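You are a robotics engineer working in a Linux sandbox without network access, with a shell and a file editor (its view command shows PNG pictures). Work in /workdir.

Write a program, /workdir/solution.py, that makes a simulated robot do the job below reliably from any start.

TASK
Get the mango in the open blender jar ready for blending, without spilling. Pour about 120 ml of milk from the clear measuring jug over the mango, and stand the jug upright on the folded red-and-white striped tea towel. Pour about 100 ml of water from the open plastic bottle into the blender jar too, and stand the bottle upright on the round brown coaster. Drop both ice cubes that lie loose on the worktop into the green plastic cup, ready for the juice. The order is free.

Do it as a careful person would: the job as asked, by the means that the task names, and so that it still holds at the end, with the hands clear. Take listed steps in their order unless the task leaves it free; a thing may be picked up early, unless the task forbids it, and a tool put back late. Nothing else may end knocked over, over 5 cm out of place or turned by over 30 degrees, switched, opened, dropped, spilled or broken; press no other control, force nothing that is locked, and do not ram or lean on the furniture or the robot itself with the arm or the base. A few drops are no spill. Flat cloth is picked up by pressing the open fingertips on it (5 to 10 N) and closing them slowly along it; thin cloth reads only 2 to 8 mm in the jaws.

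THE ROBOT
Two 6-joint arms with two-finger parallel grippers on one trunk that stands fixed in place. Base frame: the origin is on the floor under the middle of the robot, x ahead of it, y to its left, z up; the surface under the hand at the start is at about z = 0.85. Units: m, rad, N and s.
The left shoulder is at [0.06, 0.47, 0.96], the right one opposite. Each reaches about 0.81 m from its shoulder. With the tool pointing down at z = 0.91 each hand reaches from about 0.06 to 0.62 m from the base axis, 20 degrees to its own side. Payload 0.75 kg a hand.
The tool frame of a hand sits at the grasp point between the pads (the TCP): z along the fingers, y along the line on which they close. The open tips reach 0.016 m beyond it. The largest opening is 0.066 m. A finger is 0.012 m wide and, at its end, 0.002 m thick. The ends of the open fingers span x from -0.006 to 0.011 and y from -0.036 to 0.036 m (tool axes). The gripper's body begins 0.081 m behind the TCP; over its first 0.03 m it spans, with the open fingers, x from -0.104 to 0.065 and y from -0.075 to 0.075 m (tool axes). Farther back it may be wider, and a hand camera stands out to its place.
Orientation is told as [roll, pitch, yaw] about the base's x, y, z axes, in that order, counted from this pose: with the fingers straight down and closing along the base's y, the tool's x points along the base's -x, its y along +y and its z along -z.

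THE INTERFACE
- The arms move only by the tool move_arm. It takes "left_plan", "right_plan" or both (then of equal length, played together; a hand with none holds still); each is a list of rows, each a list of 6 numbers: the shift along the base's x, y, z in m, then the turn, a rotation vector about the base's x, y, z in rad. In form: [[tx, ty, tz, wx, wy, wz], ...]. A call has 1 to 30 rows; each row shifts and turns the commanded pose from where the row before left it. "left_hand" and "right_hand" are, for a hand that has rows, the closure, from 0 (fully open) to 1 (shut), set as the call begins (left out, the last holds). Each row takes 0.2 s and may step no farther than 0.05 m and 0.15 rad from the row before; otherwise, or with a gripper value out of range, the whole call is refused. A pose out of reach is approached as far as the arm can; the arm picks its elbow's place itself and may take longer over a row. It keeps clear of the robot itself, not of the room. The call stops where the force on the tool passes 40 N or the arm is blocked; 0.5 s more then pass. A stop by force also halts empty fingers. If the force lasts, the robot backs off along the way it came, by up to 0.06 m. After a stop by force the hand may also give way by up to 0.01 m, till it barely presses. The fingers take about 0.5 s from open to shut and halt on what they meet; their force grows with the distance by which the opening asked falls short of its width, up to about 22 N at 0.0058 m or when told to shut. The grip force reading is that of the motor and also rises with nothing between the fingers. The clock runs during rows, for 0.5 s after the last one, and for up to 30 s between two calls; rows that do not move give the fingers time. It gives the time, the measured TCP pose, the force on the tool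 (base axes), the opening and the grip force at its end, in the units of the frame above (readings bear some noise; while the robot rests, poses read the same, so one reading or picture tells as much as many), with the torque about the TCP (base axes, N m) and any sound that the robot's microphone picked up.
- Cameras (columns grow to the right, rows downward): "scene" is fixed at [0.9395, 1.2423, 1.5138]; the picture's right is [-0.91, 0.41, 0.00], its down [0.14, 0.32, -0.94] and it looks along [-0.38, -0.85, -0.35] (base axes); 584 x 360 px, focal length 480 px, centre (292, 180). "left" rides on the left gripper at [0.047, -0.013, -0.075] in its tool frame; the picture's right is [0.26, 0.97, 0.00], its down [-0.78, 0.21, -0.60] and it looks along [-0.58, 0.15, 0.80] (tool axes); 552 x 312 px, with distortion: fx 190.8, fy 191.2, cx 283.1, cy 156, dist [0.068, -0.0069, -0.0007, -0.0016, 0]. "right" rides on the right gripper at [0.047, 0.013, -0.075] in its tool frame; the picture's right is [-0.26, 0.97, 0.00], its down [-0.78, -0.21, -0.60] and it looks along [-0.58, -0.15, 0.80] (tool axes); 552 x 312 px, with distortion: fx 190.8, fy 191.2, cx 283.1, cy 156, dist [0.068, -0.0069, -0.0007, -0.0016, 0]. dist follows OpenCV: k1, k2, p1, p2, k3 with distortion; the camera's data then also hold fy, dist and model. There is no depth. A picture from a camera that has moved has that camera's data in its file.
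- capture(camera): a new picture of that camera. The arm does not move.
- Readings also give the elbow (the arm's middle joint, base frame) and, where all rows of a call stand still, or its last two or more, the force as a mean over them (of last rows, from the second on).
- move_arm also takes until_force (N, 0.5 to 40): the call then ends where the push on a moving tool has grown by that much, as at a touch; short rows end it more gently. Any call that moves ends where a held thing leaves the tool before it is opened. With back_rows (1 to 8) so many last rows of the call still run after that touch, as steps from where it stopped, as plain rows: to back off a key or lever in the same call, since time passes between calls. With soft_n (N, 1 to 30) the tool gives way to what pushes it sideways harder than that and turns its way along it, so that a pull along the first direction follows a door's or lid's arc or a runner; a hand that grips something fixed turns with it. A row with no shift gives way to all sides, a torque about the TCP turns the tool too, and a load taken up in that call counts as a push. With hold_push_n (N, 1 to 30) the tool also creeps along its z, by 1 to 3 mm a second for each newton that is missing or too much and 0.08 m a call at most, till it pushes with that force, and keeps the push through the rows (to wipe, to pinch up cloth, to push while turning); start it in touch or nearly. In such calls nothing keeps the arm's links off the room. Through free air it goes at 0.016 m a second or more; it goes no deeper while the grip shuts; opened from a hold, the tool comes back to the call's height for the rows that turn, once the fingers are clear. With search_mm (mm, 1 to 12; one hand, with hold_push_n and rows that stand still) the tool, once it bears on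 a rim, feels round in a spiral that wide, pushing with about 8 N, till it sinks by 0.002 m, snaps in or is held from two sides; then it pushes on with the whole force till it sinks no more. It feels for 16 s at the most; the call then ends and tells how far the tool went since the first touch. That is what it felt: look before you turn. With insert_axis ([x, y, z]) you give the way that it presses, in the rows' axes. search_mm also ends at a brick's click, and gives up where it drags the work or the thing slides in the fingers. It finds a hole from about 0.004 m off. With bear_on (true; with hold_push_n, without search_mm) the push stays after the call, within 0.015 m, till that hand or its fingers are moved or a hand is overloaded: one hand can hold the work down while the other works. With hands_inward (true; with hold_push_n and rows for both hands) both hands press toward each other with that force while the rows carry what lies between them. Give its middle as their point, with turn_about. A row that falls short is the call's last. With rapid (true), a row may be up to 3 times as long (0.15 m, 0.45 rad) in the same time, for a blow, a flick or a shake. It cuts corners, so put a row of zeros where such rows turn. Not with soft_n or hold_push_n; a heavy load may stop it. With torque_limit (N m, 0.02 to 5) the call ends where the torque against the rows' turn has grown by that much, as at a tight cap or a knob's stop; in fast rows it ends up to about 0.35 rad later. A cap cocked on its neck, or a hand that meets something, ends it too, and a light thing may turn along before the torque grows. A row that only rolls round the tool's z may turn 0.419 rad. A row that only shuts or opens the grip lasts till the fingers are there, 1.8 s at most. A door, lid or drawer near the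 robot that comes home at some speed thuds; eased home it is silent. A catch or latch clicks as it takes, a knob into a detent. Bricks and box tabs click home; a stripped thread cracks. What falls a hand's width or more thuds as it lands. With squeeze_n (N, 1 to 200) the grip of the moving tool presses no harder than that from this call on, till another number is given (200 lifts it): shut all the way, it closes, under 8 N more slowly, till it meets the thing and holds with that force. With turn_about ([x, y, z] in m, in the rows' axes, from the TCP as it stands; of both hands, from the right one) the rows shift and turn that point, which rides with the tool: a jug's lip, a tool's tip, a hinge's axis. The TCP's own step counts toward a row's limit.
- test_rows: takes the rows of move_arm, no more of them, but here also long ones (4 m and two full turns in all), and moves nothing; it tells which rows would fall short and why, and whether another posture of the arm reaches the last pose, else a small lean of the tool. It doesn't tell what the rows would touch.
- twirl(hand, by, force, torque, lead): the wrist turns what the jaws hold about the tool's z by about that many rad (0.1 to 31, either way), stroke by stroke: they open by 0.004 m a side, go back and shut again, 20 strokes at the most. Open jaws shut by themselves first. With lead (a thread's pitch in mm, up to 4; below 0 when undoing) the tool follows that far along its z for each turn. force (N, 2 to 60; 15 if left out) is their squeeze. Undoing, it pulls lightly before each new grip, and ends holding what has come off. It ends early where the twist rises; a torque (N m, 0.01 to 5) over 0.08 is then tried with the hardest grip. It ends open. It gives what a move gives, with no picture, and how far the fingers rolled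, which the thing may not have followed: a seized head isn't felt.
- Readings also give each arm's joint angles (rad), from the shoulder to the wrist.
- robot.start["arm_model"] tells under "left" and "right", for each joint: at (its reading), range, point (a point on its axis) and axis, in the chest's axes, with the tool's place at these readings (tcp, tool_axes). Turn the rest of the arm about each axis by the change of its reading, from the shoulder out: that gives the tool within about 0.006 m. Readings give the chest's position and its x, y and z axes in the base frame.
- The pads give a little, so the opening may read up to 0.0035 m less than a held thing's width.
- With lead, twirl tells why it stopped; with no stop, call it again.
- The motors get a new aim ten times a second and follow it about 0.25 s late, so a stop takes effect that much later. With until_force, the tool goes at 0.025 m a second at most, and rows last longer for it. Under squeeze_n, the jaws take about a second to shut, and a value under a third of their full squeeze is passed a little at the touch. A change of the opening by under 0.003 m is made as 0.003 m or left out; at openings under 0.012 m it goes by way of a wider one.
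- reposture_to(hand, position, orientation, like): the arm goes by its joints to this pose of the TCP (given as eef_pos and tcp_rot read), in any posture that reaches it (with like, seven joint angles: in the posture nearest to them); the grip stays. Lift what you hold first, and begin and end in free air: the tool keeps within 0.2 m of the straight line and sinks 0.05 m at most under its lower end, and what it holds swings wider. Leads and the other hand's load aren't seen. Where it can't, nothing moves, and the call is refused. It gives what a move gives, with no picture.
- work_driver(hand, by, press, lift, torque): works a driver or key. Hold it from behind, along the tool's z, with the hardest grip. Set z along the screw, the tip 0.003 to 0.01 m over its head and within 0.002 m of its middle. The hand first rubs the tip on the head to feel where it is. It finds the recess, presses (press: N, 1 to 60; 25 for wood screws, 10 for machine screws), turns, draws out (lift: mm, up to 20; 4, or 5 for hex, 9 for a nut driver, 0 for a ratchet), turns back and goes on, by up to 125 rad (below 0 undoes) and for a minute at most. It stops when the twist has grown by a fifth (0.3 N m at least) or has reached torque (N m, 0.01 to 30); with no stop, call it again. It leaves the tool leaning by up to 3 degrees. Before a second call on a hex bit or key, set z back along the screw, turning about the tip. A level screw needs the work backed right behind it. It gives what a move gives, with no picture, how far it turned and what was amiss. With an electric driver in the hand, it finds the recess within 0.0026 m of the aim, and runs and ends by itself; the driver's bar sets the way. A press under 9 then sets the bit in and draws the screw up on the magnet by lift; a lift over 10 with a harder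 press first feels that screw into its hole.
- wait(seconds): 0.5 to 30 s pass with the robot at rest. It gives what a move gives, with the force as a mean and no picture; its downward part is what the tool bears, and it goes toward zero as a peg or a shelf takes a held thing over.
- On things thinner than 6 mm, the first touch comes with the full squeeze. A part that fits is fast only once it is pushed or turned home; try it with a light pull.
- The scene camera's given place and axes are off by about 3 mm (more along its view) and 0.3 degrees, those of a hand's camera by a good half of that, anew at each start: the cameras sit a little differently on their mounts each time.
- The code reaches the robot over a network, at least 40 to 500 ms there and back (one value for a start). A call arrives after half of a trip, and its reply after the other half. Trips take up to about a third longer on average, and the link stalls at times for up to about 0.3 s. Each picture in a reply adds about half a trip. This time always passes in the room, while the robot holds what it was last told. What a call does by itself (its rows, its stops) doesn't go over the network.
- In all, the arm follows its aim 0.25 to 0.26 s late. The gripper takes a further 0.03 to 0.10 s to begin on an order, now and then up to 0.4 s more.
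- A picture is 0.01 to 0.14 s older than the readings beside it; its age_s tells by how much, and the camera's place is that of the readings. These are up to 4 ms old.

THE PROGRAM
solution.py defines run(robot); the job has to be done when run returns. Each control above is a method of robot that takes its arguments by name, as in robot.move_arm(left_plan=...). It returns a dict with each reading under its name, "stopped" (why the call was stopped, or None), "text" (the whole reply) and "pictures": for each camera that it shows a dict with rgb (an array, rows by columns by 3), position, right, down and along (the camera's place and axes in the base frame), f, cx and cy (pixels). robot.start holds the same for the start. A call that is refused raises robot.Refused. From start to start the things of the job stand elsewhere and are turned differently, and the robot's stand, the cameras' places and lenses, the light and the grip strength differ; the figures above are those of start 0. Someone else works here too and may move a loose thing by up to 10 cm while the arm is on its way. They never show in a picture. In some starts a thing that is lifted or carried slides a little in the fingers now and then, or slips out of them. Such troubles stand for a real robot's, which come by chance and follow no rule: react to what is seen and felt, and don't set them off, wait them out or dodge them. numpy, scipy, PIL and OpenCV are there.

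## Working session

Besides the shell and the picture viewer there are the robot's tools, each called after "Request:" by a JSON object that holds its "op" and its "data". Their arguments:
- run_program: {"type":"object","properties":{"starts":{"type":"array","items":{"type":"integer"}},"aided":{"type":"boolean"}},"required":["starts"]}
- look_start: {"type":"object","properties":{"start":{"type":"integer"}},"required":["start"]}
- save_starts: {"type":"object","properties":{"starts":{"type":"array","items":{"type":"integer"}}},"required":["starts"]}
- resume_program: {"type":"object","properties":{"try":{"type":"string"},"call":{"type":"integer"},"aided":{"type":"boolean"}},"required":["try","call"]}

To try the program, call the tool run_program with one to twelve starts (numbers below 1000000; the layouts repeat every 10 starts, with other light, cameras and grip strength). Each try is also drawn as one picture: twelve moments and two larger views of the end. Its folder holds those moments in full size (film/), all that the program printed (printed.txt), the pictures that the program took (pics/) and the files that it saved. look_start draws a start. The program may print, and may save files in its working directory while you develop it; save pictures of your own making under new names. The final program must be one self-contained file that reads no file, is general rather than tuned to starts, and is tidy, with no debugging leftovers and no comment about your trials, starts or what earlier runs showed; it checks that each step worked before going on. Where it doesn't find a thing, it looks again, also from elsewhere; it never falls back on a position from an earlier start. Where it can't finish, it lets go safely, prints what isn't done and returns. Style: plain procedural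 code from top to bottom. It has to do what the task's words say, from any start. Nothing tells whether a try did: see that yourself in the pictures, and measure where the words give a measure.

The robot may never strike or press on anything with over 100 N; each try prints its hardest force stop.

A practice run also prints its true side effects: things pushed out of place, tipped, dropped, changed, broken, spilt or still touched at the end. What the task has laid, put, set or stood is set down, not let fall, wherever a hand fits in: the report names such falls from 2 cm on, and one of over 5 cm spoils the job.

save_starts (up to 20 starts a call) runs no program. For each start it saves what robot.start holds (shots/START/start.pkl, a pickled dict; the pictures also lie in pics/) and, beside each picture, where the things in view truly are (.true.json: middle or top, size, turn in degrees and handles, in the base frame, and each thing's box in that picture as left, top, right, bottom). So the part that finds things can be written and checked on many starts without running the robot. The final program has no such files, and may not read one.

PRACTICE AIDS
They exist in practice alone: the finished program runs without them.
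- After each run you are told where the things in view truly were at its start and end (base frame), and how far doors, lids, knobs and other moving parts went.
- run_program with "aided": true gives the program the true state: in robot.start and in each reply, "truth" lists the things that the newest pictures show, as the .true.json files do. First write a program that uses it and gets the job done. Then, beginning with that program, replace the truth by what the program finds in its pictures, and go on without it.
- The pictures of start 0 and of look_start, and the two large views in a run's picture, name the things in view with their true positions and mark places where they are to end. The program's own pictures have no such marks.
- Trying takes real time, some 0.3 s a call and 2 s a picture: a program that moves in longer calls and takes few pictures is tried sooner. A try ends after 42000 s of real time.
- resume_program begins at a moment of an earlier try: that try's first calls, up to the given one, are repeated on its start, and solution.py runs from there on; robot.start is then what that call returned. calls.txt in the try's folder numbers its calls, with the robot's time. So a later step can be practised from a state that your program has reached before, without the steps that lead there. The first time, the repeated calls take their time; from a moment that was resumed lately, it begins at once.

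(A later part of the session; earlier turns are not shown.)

```bash
cd /workdir; ls; ls dev dev/src; wc -l dev/src/*.py; cat dev/mk.sh; cat dev/src/10_base.py dev/src/20_calib.py
```

```text
__pycache__
dev
pics
runs
shots
solution.py
start0
tmp
dev:
anom.sh
ba.py
cache.py
cam.py
chk.py
devcal.py
devcal_extra.py
devlog.py
ed.py
fake.py
ice.pkl
icedata.py
kin.py
layouts.pkl
lib.py
mk.sh
mkcal.py
p1.py
p2.py
p3.py
p4.py
p5.py
p6.py
probe_cal.py
probe_survey.py
sfm.py
src
src_019
src_020
survey_def.py
surveys.pkl
t1.py
t2.py
t3.py
t_cal.py
t_close.py
t_see.py
t_survey.py
tools_sheet.py

dev/src:
10_base.py
20_calib.py
25_plan.py
30_motion.py
40_see.py
60_options.py
70_skills.py
90_main.py
  201 dev/src/10_base.py
  137 dev/src/20_calib.py
  182 dev/src/25_plan.py
   81 dev/src/30_motion.py
  221 dev/src/40_see.py
  141 dev/src/60_options.py
  271 dev/src/70_skills.py
  100 dev/src/90_main.py
 1334 total
#!/bin/bash
# mk.sh [extra.py] : dev program = src parts + logging ; mk.sh final : the parts alone
cd /workdir/dev
if [ "$1" == final ]; then cat src/*.py > ../solution.py; else cat src/*.py $1 devlog.py > ../solution.py; fi
python3 -m py_compile ../solution.py
from contextlib import suppress
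from itertools import count, product

import cv2
import numpy as np
from scipy import ndimage
from scipy.linalg import block_diag
from scipy.optimize import least_squares
from scipy.sparse.csgraph import dijkstra
from scipy.spatial.distance import cdist
from scipy.spatial.transform import Rotation

TABLE = 0.85
UP = np.array([0.0, 0.0, 1.0])
SIDE = {"left": -1, "right": 1}
OTHER = {"left": "right", "right": "left"}
OPEN = 0.066
HAND_DOWN = np.diag([-1.0, 1.0, -1.0])
JOINT_LOW = np.array([-3.05, -1.81, 0.035, -3.05, -1.83, -3.05])
JOINT_HIGH = np.array([3.05, 1.22, 3.10, 3.05, 2.19, 3.05])
WRIST_TO_TCP = 0.1997
# By how much friction and weight leave each joint short of its aim when it lifts the arm.
LIFTING_LAG = np.array([0, 0.026, 0.011, 0, 0, 0])

# What is known of each arm: its commanded pose, its joints, its camera's mount and their errors.
arms = {"left": {}, "right": {}}
# Where the things of the job stand: the middle of the foot and the heading of each.
things = {}
# Boxes over the parts of the worktop that the job doesn't use, each as its lowest and its highest corner.
keep_out = []

# Outlines as rows of height and radius.
JAR = np.array([[0, 0.049], [0.035, 0.050], [0.105, 0.056], [0.226, 0.0615]])
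JUG = np.array([[0, 0.050], [0.145, 0.0595]])
BOTTLE = np.array([[0, 0.031], [0.135, 0.032], [0.165, 0.024], [0.19, 0.0135], [0.213, 0.0135]])
CUP = np.array([[0, 0.027], [0.1, 0.036]])
HEIGHT = {"coaster": 0.006, "towel": 0.015, "cup": 0.1, "jar": 0.226, "jug": 0.145, "bottle": 0.213, "ice": 0.023}
FOOT = {"coaster": 0.05, "towel": 0.08, "cup": 0.03, "jar": 0.05, "jug": 0.05, "bottle": 0.032, "ice": 0.012}
# For what is picked up: the opening on the way in, the squeeze, and the least and greatest width of a good hold.
HOLDS = {"bottle": (OPEN, 200, 0.044, 0.064), "jug": (0.038, 200, 0.004, 0.014), "ice": (0.046, 11, 0.019, 0.034)}


class Trouble(Exception):
    """A step that did not work."""


def kind_of(name):
    return name.split()[0]


def cubes():
    return [name for name in things if kind_of(name) == "ice"]


def held():
    return [arm["load"]["name"] for arm in arms.values() if arm["load"]]


# ---------------------------------------------------------------- geometry and kinematics

def rot_y(a):
    c, s = np.cos(a), np.sin(a)
    return np.array([[c, 0, s], [0, 1.0, 0], [-s, 0, c]])


def rot_z(a):
    c, s = np.cos(a), np.sin(a)
    return np.array([[c, -s, 0], [s, c, 0], [0, 0, 1.0]])


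def turn(vector):
    return cv2.Rodrigues(np.asarray(vector, float))[0]


def turn_vector(R):
    return Rotation.from_matrix(R).as_rotvec()


def from_rpy(rpy):
    return Rotation.from_euler("xyz", rpy).as_matrix() @ HAND_DOWN


def to_rpy(R):
    return Rotation.from_matrix(R @ HAND_DOWN.T).as_euler("xyz")


def level(heading):
    return np.array([np.cos(heading), np.sin(heading), 0.0])


def heading_of(v):
    return np.arctan2(v[1], v[0])


def tool_axes(heading, pitch):
    """The tool's axes when it points this way, this far below the level, and closes on a level line."""
    return rot_z(heading) @ rot_y(pitch + np.pi / 2)


def unit(v):
    return v / np.linalg.norm(v, axis=-1, keepdims=True)


def wrap(a):
    return (a + np.pi) % (2 * np.pi) - np.pi


def ring(radius, height, n=12):
    a = np.linspace(0, 2 * np.pi, n, endpoint=False)
    return np.c_[radius * np.cos(a), radius * np.sin(a), np.full(n, height)]


def shoulder(hand):
    return np.array([0.06, -0.47 * SIDE[hand], 0.96])


def forward(hand, q):
    """The TCP's position and axes, and the places of the elbow and the wrist."""
    s = SIDE[hand]
    waist = rot_z(s * q[0])
    elbow = shoulder(hand) + waist @ rot_y(q[1]) @ [0.06, 0, 0.3]
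    forearm = waist @ rot_y(q[1] + q[2])
    wrist = elbow + 0.3 * forearm[:, 2]
    R = forearm @ rot_z(s * q[3]) @ rot_y(q[4]) @ rot_z(s * q[5])
    return wrist + WRIST_TO_TCP * R[:, 2], R, elbow, wrist


def solutions(hand, p, R):
    """The joints that put the TCP at this pose: one set for each bend of the wrist, or none if it is too far."""
    s = SIDE[hand]
    d = p - WRIST_TO_TCP * R[:, 2] - shoulder(hand)
    upper, crank = np.hypot(0.06, 0.3), np.arctan2(0.06, 0.3)
    cosine = (d @ d - upper ** 2 - 0.09) / (0.6 * upper)
    if abs(cosine) > 1:
        return []
    bend = np.arccos(cosine)
    q0 = np.arctan2(d[1], d[0])
    q1 = np.arctan2(np.hypot(d[0], d[1]), d[2]) - np.arctan2(0.3 * np.sin(bend), upper + 0.3 * cosine) - crank
    M = (rot_z(q0) @ rot_y(q1 + bend + crank)).T @ R
    return [np.array([s * q0, q1, bend + crank, s * np.arctan2(g * M[1, 2], g * M[0, 2]),
                      g * np.arccos(np.clip(M[2, 2], -1, 1)), s * np.arctan2(g * M[2, 1], -g * M[2, 0])])
            for g in (1, -1)]


def inverse(hand, p, R, near):
    return min(solutions(hand, p, R), key=lambda q: np.abs(q - near).sum(), default=None)


def read_joints(reply, hand):
    return np.delete(reply[hand + "_joint angles"], 2)


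# ---------------------------------------------------------------- cameras

def make_view(picture, hand=None):
    """A picture with its lens and its place. A hand's view also keeps the joint readings."""
    R = Rotation.from_matrix(np.array([picture[k] for k in ("right", "down", "along")]).T).as_matrix()
    view = {"rgb": np.asarray(picture["rgb"]), "R": R, "t": np.array(picture["position"], float), "hand": hand,
            "K": np.array([[picture["f"], 0, picture["cx"]], [0, picture.get("fy", picture["f"]), picture["cy"]],
                           [0, 0, 1]]) - [[0, 0, 0.5], [0, 0, 0.5], [0, 0, 0]],
            "dist": np.array(picture.get("dist", np.zeros(5)), float)}
    if hand and "mount" in arms[hand]:
        offset, axes = arms[hand]["mount"]
        view["q"] = inverse(hand, view["t"] - R @ axes.T @ offset, R @ axes.T, arms[hand]["q"])
        view["R"], view["t"] = camera_pose(hand, view["q"], arms[hand]["error"])
    return view


def camera_pose(hand, q, error):
    """Where a hand's camera truly is; error holds six joint offsets and the mount's shift and turn."""
    p, R = forward(hand, q + error[:6])[:2]
    offset, axes = arms[hand]["mount"]
    return R @ turn(error[9:]) @ axes, p + R @ (offset + error[6:9])


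def project(view, points):
    """Pixels of points; those beside or behind the camera land far outside the picture."""
    x, y, z = np.tensordot(np.float32(view["R"].T), np.float32(points - view["t"]), (1, -1))
    ahead = z > 0.46 * np.hypot(x, y)
    x, y = np.array([x, y]) / np.where(ahead, z, 1)
    k1, k2, p1, p2, k3 = view["dist"].tolist()
    (fx, _, cx), (_, fy, cy), _ = view["K"].tolist()
    r2 = x * x + y * y
    gain = 1 + r2 * (k1 + r2 * (k2 + r2 * k3)) + 2 * (p1 * y + p2 * x)
    return np.where(ahead[..., None], np.stack([fx * (x * gain + p2 * r2) + cx, fy * (y * gain + p1 * r2) + cy], -1), -1000)


def undistort(view, pixels):
    pixels = np.asarray(pixels, float).reshape(-1, 1, 2)
    flat = cv2.undistortPointsIter(pixels, view["K"], view["dist"], None, None, (3, 30, 1e-8)).reshape(-1, 2)
    return np.c_[flat, np.ones(len(flat))]


def set_up_arm(start, hand):
    p, R = np.array(start[hand + "_eef_pos"]), from_rpy(start[hand + "_tcp_rot"])
    view = make_view(start["pictures"][hand])
    q = read_joints(start, hand)
    arms[hand].update(q=q, home=q, width=OPEN, load=None, error=np.zeros(12),
                      mount=(R.T @ (view["t"] - p), R.T @ view["R"]))


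# ---------------------------------------------------------------- finding the arms' errors

ERROR_SPREAD = np.tile(np.r_[np.radians([3, 1, 1, 4, 3, 3]), [0.0015] * 3, np.radians([0.2] * 3)], 2)


def finger_mask(views):
    """The pixels that the open fingers cover: dark in nearly all views of one hand."""
    grey = np.array([v["rgb"].mean(2) for v in views])
    grey /= np.percentile(grey, 85, axis=(1, 2), keepdims=True)
    dark = cv2.morphologyEx((np.percentile(grey, 70, axis=0) < 0.55).astype(np.uint8), cv2.MORPH_OPEN, np.ones((3, 3)))
    patches = ndimage.label(dark)[0]
    return (dark > 0) & (np.bincount(patches.ravel())[patches] > 5000)


def features(view):
    free = ~ndimage.binary_dilation(arms[view["hand"]]["fingers"], iterations=6)
    sift = cv2.SIFT_create(contrastThreshold=0.012, edgeThreshold=8, enable_precise_upscale=True)
    keys, codes = sift.detectAndCompute(cv2.cvtColor(view["rgb"], cv2.COLOR_RGB2GRAY), free.astype(np.uint8))
    small = np.array([k.size < 12 for k in keys])
    codes = codes[small]
    return undistort(view, np.array([k.pt for k in keys])[small]), np.sqrt(codes / codes.sum(1, keepdims=True))


def match_features(found):
    """Rows of view, view, feature, feature for mutual and distinct best matches."""
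    rows = []
    for a in range(len(found)):
        for b in range(a):
            alike = found[a][1] @ found[b][1].T
            i, j = np.arange(len(alike)), alike.argmax(1)
            second, best = np.sqrt(np.maximum(2 - 2 * np.sort(alike, 1)[:, -2:].T, 0))
            good = (alike.argmax(0)[j] == i) & (best < 0.8 * second)
            rows += [(a, b, m, n) for m, n in zip(i[good], j[good])]
    return np.array(rows)


def camera_poses(views, errors):
    poses = [camera_pose(v["hand"], v["q"], errors[:12] if v["hand"] == "left" else errors[12:]) for v in views]
    return np.array([R for R, _ in poses]), np.array([t for _, t in poses])


def ray_gaps(R, t, a, b, ray_a, ray_b):
    """By what angle matched rays miss each other."""
    u, v = unit(np.einsum("nij,nj->ni", R[a], ray_a)), unit(np.einsum("nij,nj->ni", R[b], ray_b))
    nu, nv = np.cross(t[b] - t[a], u), np.cross(t[b] - t[a], v)
    return (nu * v).sum(1) / np.sqrt((nu ** 2).sum(1) + (nv ** 2).sum(1) + 1e-12)


def make_tracks(found, matches, R, t, tolerance):
    """Chains matches into points in space; gives the points and rows of view, point, x, y."""
    groups = {}
    for a, b, i, j in matches:
        joined = groups.get((a, i), {(a, i)}) | groups.get((b, j), {(b, j)})
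        groups.update(dict.fromkeys(joined, joined))
    points, seen = [], []
    for group in {id(g): sorted(g) for g in groups.values()}.values():
        cams = np.array([a for a, _ in group])
        rays = np.array([found[a][0][i] for a, i in group])
        d = unit(np.einsum("nij,nj->ni", R[cams], rays))
        weight = np.ones(len(d))
        for _ in range(4):
            across = (np.eye(3) - d[:, :, None] * d[:, None]) * weight[:, None, None]
            point = np.linalg.solve(across.sum(0) + 1e-9 * np.eye(3), np.einsum("nij,nj->i", across, t[cams]))
            miss = np.linalg.norm(unit(point - t[cams]) - d, axis=1)
            weight = 1 / (1 + (miss / tolerance) ** 2)
        good = miss < tolerance
        if len(set(cams[good])) >= 2 and good.mean() > 0.6 and 0.1 < np.linalg.norm(point - t[cams[0]]) < 2.5:
            seen += [(a, len(points), ray[0], ray[1]) for a, ray in zip(cams[good], rays[good])]
            points.append(point)
    return np.array(points), np.array(seen)


def adjust_bundle(views, errors, points, seen, heights):
    """Refines the arms' errors together with the points; heights is NaN for a point at no known height."""
    cams, ids = seen[:, 0].astype(int), seen[:, 1].astype(int)
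    n, known = len(views), np.isfinite(heights)
    play = np.zeros((n, 6))
    play_spread = np.tile([0.0004] * 3 + [0.001] * 3, n)
    prior = np.diag(np.r_[ERROR_SPREAD, play_spread] ** -2.0)
    for _ in range(12):
        R, t = camera_poses(views, errors)
        moved = [camera_poses(views, errors + step) for step in 1e-5 * np.eye(24)]
        effect = np.array([np.c_[t2 - t, turn_vector(R2 @ R.transpose(0, 2, 1))].ravel() / 1e-5 for R2, t2 in moved])
        effect = np.c_[effect.T, np.eye(6 * n)]
        R, t = Rotation.from_rotvec(play[:, 3:]).as_matrix() @ R, t + play[:, :3]
        arm = points[ids] - t[cams]
        c = np.einsum("nji,nj->ni", R[cams], arm)
        miss = c[:, :2] / c[:, 2:] - seen[:, 2:]
        weight = 1 / (0.003 ** 2 + (miss ** 2).sum(1))
        lens = np.zeros((len(c), 2, 3))
        lens[:, 0, 0] = lens[:, 1, 1] = 1 / c[:, 2]
        lens[:, :, 2] = -c[:, :2] / c[:, 2:] ** 2
        by_point = lens @ R[cams].transpose(0, 2, 1)
        by_camera = np.concatenate([-by_point, np.cross(by_point, arm[:, None])], 2)
        both = np.concatenate([by_camera, by_point, miss[:, :, None]], 2)
        products = weight[:, None, None] * both.transpose(0, 2, 1) @ both
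        of_camera, of_point, mixed = np.zeros((n, 10, 10)), np.zeros((len(points), 10, 10)), np.zeros((n, len(points), 6, 3))
        np.add.at(of_camera, cams, products)
        np.add.at(of_point, ids, products)
        np.add.at(mixed, (cams, ids), products[:, :6, 6:9])
        above = points[known, 2] - heights[known]
        pull = 1 / (0.003 ** 2 + above ** 2)
        of_point[known, 8, 8] += pull
        of_point[known, 8, 9] += pull * above
        spread = np.linalg.inv(of_point[:, 6:9, 6:9] + np.eye(3))
        reduced = np.einsum("apij,pjk->aipk", mixed, spread).reshape(6 * n, -1)
        mixed = mixed.transpose(0, 2, 1, 3).reshape(6 * n, -1)
        normal = block_diag(*of_camera[:, :6, :6]) - reduced @ mixed.T
        slope = of_camera[:, :6, 9].ravel() - reduced @ of_point[:, 6:9, 9].ravel()
        step = -np.linalg.solve(effect.T @ normal @ effect + prior, effect.T @ slope + prior @ np.r_[errors, play.ravel()])
        errors, play = errors + step[:24], play + step[24:].reshape(n, 6)
        points = points - np.einsum("pij,pj->pi", spread, of_point[:, 6:9, 9] + (mixed.T @ effect @ step).reshape(-1, 3))
    return errors, points, np.linalg.norm(miss, axis=1)


def calibrate(views):
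    """Finds both arms' errors from features that their views share, and corrects the views' places."""
    for hand in arms:
        arms[hand]["fingers"] = finger_mask([v for v in views if v["hand"] == hand])
    found = [features(v) for v in views]
    matches = match_features(found)
    pairs = (matches[:, 0], matches[:, 1], np.array([found[a][0][i] for a, _, i, _ in matches]),
             np.array([found[b][0][j] for _, b, _, j in matches]))
    errors = np.zeros(24)
    for scale in (0.04, 0.015, 0.005):
        errors = least_squares(lambda e: np.r_[ray_gaps(*camera_poses(views, e), *pairs) / scale, e / ERROR_SPREAD],
                               errors, loss="cauchy", x_scale=ERROR_SPREAD, max_nfev=10).x
    for tolerance in (0.012, 0.006):
        R, t = camera_poses(views, errors)
        points, seen = make_tracks(found, matches[np.abs(ray_gaps(R, t, *pairs)) < tolerance], R, t, tolerance)
        errors, points, miss = adjust_bundle(views, errors, points, seen, known_heights(views, points, seen))
    arms["left"]["error"], arms["right"]["error"] = errors[:12], errors[12:]
    for view in views:
        view["R"], view["t"] = camera_pose(view["hand"], view["q"], arms[view["hand"]]["error"])
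    return points, seen, miss
```

```bash
cd /workdir; cat dev/src/25_plan.py dev/src/30_motion.py
```

```text
# ---------------------------------------------------------------- keeping clear

# Balls (x, y, z, radius) in the tool's axes; those of a finger are counted from its pad.
FINGER_BALLS = np.array([[0.002, 0.003, 0.010, 0.007], [0.002, 0.007, -0.005, 0.011], [-0.008, 0.012, -0.025, 0.012],
                         [0.010, 0.012, -0.025, 0.012], [-0.017, 0.016, -0.046, 0.015], [0.019, 0.016, -0.046, 0.015],
                         [0, 0.018, -0.066, 0.02]])
HAND_BALLS = np.array([[0, y, -0.09, 0.027] for y in np.linspace(-0.055, 0.055, 5)]
                      + [[0.052, 0, -0.08, 0.024], [-0.082, 0, -0.118, 0.036], [-0.045, 0, -0.12, 0.025],
                         [0, 0, -0.13, 0.042], [0, 0, -0.17, 0.042]])

# Upright posts that enclose each thing, as rows of distance along its heading, top radius, height and taper.
# The cup tips at a touch, so it gets more room.
POSTS = {"jar": [[0, 0.062, 0.232, 0.05], [0.075, 0.015, 0.22, 0], [0.1, 0.016, 0.22, 0]],
         "jug": [[0, 0.06, 0.146, 0.06], [0.058, 0.014, 0.146, 0], [-0.075, 0.014, 0.136, 0], [-0.094, 0.014, 0.136, 0]],
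         "bottle": [[0, 0.033, 0.15, 0], [0, 0.025, 0.18, 0], [0, 0.016, 0.214, 0]],
         "cup": [[0, 0.043, 0.109, 0.08]],
         "ice": [[0, 0.016, 0.024, 0]]}


def true_joints(hand):
    return arms[hand]["q"] + arms[hand]["error"][:6]


def tool_pose(hand):
    return forward(hand, true_joints(hand))[:2]


def hand_balls(load, width):
    finger = FINGER_BALLS + [0, width / 2, 0, 0]
    return np.vstack([load["skin"] if load else np.zeros((0, 4)), finger, finger * [1, -1, 1, 1], HAND_BALLS])


def arm_balls(hand, q, width):
    """Balls that enclose what the hand holds, the hand and, in the last six rows, the forearm."""
    p, R, elbow, wrist = forward(hand, q)
    balls = hand_balls(arms[hand]["load"], width)
    balls[:, :3] = p + balls[:, :3] @ R.T
    return np.vstack([balls, np.c_[np.linspace(wrist, elbow, 6), np.full(6, 0.04)]]), elbow


def surroundings(hand, but=None):
    """All that this arm has to keep clear of."""
    posts = [[*shoulder(h)[:2], 0.07, shoulder(h)[2], 0] for h in arms]
    for name, thing in things.items():
        if name != but and name not in held():
            posts += [[*(thing["at"] + along * level(thing["heading"]))[:2], radius, thing["at"][2] + height, taper]
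                      for along, radius, height, taper in POSTS.get(kind_of(name), [])]
    other = OTHER[hand]
    return {"posts": np.array(posts), "balls": arm_balls(other, true_joints(other), arms[other]["width"])[0]}


def clearance(hand, q, room, width):
    """The smallest gap between the arm with its load and the room; the worktop itself may be touched."""
    balls, elbow = arm_balls(hand, q, width)
    c, posts = balls[:, :3], room["posts"]
    above = c[:, 2:] - posts[:, 3]
    beside = cdist(c[:, :2], posts[:, :2]) - posts[:, 2] - posts[:, 4] * np.minimum(above, 0)
    gaps = np.hypot(np.maximum(beside, 0), np.maximum(above, 0)) + np.minimum(np.maximum(beside, above), 0)
    gaps = np.minimum(gaps.min(1), (cdist(c, room["balls"][:, :3]) - room["balls"][:, 3]).min(1) - 0.015)
    gaps[:-6] = np.minimum(gaps[:-6], cdist(c[:-6], np.linspace(shoulder(hand), elbow, 6)).min(1) - 0.035)
    for low, high in keep_out:
        outside = np.maximum(low - c, c - high)
        gaps = np.minimum(gaps, np.linalg.norm(np.maximum(outside, 0), axis=1) + np.minimum(outside.max(1), 0))
    return (np.minimum(gaps, c[:, 2] - TABLE + 0.03) - balls[:, 3]).min()


def eased(n):
    """n fractions up to 1 that start and end slowly."""
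    return 0.5 - 0.5 * np.cos(np.pi * np.arange(1, n + 1) / n)


def between(start, end, f):
    return start[0] + f * (end[0] - start[0]), turn(f * turn_vector(end[1] @ start[1].T)) @ start[1]


def line(start, end, step=0.03, swing=0.09):
    """Poses along a straight line, at most this far apart."""
    far, spin = np.linalg.norm(end[0] - start[0]), np.linalg.norm(turn_vector(end[1] @ start[1].T))
    return [between(start, end, f) for f in eased(int(np.ceil(1.57 * max(far / step, spin / swing, 0.1))))]


def in_range(hand, q):
    read = q - arms[hand]["error"][:6]
    return (read > JOINT_LOW).all() and (read < JOINT_HIGH).all()


def joint_path(hand, poses, q):
    """The joints along these poses, or None where the arm can't follow them."""
    path = []
    for pose in poses:
        new = inverse(hand, *pose, q)
        if new is None or np.abs(new - q).max() > 0.6 or not in_range(hand, new):
            return None
        path.append(new)
        q = new
    return path


def awkwardness(hand, path):
    """Grows near the joints' limits, a straight wrist and a stretched or folded elbow."""
    read = np.array(path) - arms[hand]["error"][:6]
    spare = np.minimum(read - JOINT_LOW, JOINT_HIGH - read).min()
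    bend, elbow = np.abs(read[:, 4]).min(), read[:, 2]
    return (3 * max(0.25 - spare, 0) + 3 * max(0.45 - bend, 0) + 30 * max(0.25 - bend, 0)
            + 2 * max(1.05 - elbow.min(), 0) + max(elbow.max() - 2.4, 0) + 0.05 * np.abs(read[:, [3, 5]]).max())


def choose(hand, options, room, width, least=0.006):
    """Ranks options, each with a cost and poses to pass in straight lines, by cost, comfort and clearance."""
    able = []
    for option in options:
        firsts = [q for q in solutions(hand, *option["poses"][0]) if in_range(hand, q)]
        if firsts and all(solutions(hand, *pose) for pose in option["poses"]):
            poses = [pose for a, b in zip(option["poses"], option["poses"][1:]) for pose in line(a, b, 0.04, 0.12)]
            for path in filter(None, (joint_path(hand, option["poses"][:1] + poses, q) for q in firsts)):
                detour = 0.08 * np.abs(path[0] - true_joints(hand)).sum()
                able.append(dict(option, path=path, cost=option["cost"] + awkwardness(hand, path) + detour))
    ranked = []
    for option in sorted(able, key=lambda o: o["cost"]):
        if sum(o["cost"] < option["cost"] for o in ranked) >= 6:
            break
        gap = min(clearance(hand, q, room, width) for q in option["path"])
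        if gap > least:
            ranked.append(dict(option, gap=gap, cost=option["cost"] + 40 * max(0.03 - gap, 0) + 200 * max(0.015 - gap, 0)))
    return sorted(ranked, key=lambda o: o["cost"])


def hop_is_safe(hand, a, b, room, margin):
    """Whether turning all joints evenly from a to b stays clear, near the straight line and, with a vessel, upright."""
    start, end, load = forward(hand, a)[0], forward(hand, b)[0], arms[hand]["load"]
    steps = np.linspace(0, 1, int(np.abs((b - a) * [2, 2, 1.5, 1, 1, 1]).max() / 0.08) + 3)[1:-1]
    for f in sorted(steps, key=lambda f: abs(f - 0.5)):
        q = a + f * (b - a)
        p, R = forward(hand, q)[:2]
        if p[2] < min(start[2], end[2]) - 0.025 or np.linalg.norm(p - start - f * (end - start)) > 0.12:
            return False
        if load and load["liquid"] and (R @ load["axes"])[2, 2] < np.cos(0.3):
            return False
        if clearance(hand, q, room, arms[hand]["width"]) < margin:
            return False
    return True


def waypoints(hand, a, b):
    """Postures above the line from a to b, and some with a nearly straight wrist, where its bend can change sides."""
    start, end = forward(hand, a)[:2], forward(hand, b)[:2]
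    points = [np.array([waist, lean, 1.9 - lean, roll, bend, -roll]) for waist, lean, roll, bend in
              product(np.linspace(a[0], b[0], 3), (-0.6, -0.25, 0.1), (-1.4, 0, 1.4), (-0.25, 0.25))]
    for f, lift, out, spin in product(np.linspace(0, 1, 5), (0, 0.07, 0.15, 0.25), (-0.1, 0, 0.1), (-0.6, 0, 0.6)):
        if out == 0 or spin == 0:
            p, R = between(start, end, f)
            points += solutions(hand, p + lift * UP + out * level(heading_of(p - shoulder(hand))), rot_z(spin) @ R)
    return [q for q in points if in_range(hand, q) and q[2] > 0.7 and abs(q[4]) > 0.2]


def find_route(hand, goal):
    """Joint postures that lead safely from here to the goal, or None."""
    room, width = surroundings(hand), arms[hand]["width"]
    nodes = [true_joints(hand), goal]
    margins = [min(0.03, clearance(hand, q, room, width) - 0.003) for q in nodes]
    if hop_is_safe(hand, *nodes, room, min(margins)):
        return [goal]
    nodes += [q for q in waypoints(hand, *nodes) if clearance(hand, q, room, width) > 0.035]
    margins += [0.03] * (len(nodes) - 2)
    cost = 0.6 + cdist(*[np.array(nodes) * [2, 2, 1.5, 0.6, 0.8, 0.5]] * 2) ** 1.5
    checked = set()
    for _ in range(2000):
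        before, route = dijkstra(cost, indices=0, return_predecessors=True)[1], [1]
        while route[0] > 0:
            route.insert(0, before[route[0]])
        if route[0] < 0:
            break
        for i, j in set(zip(route, route[1:])) - checked:
            if not hop_is_safe(hand, nodes[i], nodes[j], room, min(margins[i], margins[j])):
                cost[i, j] = np.inf
                break
            checked.add((i, j))
        else:
            return [nodes[i] for i in route[1:]]
    return None


# ---------------------------------------------------------------- moving

def note(reply):
    """Takes over the readings of a reply, and checks that the hands still hold what they should."""
    for hand, arm in arms.items():
        arm.update(q=read_joints(reply, hand), width=reply[hand + "_grip_width"], time=reply["time_s"])
    for hand, arm in arms.items():
        load = arm["load"]
        if load and arm["width"] < HOLDS[kind_of(load["name"])][2]:
            p, R = tool_pose(hand)
            things[load["name"]]["at"] = np.r_[(p + R @ load["foot"])[:2], TABLE]
            arm["load"] = None
            raise Trouble(f"the {load['name']} slipped from the fingers")
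    return reply


def look(robot, hand):
    return make_view(robot.capture(camera=hand)["pictures"][hand], hand)


def hop(robot, hand, q, splits=3):
    """Turns all joints evenly to this true posture, in halves where the robot refuses it or stops short."""
    read = q - arms[hand]["error"][:6] - LIFTING_LAG * (q < true_joints(hand))
    p, R = forward(hand, read)[:2]
    try:
        note(robot.reposture_to(hand=hand, position=p.tolist(), orientation=to_rpy(R).tolist(),
                                like=np.insert(read, 2, 0).tolist()))
    except robot.Refused:
        pass
    reached, axes = forward(hand, arms[hand]["q"])[:2]
    if np.linalg.norm(reached - p) > 0.05 or np.linalg.norm(turn_vector(axes @ R.T)) > 0.13:
        if splits == 0:
            raise Trouble(f"the {hand} arm was held up")
        hop(robot, hand, (true_joints(hand) + q) / 2, splits - 1)
        hop(robot, hand, q, splits - 1)


def travel(robot, hand, options, purpose):
    """Goes to the first pose of the first option to which there is a safe way, and gives that option."""
    for option in options[:6]:
        route = find_route(hand, option["path"][0])
        if route:
            for q in route:
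                hop(robot, hand, q)
            return option
    raise Trouble(f"the {hand} arm finds no safe way to {purpose}")


def follow(robot, hand, poses, rest=1, **options):
    """Leads the true TCP through these poses, one to a row, and gives the last reply."""
    path = joint_path(hand, poses, true_joints(hand))
    if path is None:
        raise Trouble(f"the {hand} arm can't reach that far")
    read = [forward(hand, q)[:2] for q in [arms[hand]["q"]] + [q - arms[hand]["error"][:6] for q in path]]
    rows = [np.r_[b[0] - a[0], turn_vector(b[1] @ a[1].T)].tolist() for a, b in zip(read, read[1:])]
    rows += [[0.0] * 6] * rest
    for k in range(0, len(rows), 30):
        reply = note(robot.move_arm(**{hand + "_plan": rows[k:k + 30]}, **options))
        if reply["stopped"]:
            break
    return reply


def move(robot, hand, pose, step=0.02, swing=0.07, **options):
    return follow(robot, hand, line(tool_pose(hand), pose, step, swing), **options)


def settle(robot, hand, pose, tolerance=0.002, tries=3):
    """Takes up what the joints' friction and sag have left between the tool and this pose."""
    for _ in range(tries):
        p, R = tool_pose(hand)
        if np.linalg.norm(p - pose[0]) < tolerance and np.linalg.norm(turn_vector(R @ pose[1].T)) < 8 * tolerance:
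            break
        move(robot, hand, pose)


def grip(robot, hand, width, rows=4, **options):
    closure = float(np.clip(1 - width / OPEN, 0, 1))
    return note(robot.move_arm(**{hand + "_plan": [[0.0] * 6] * rows, hand + "_hand": closure}, **options))
```

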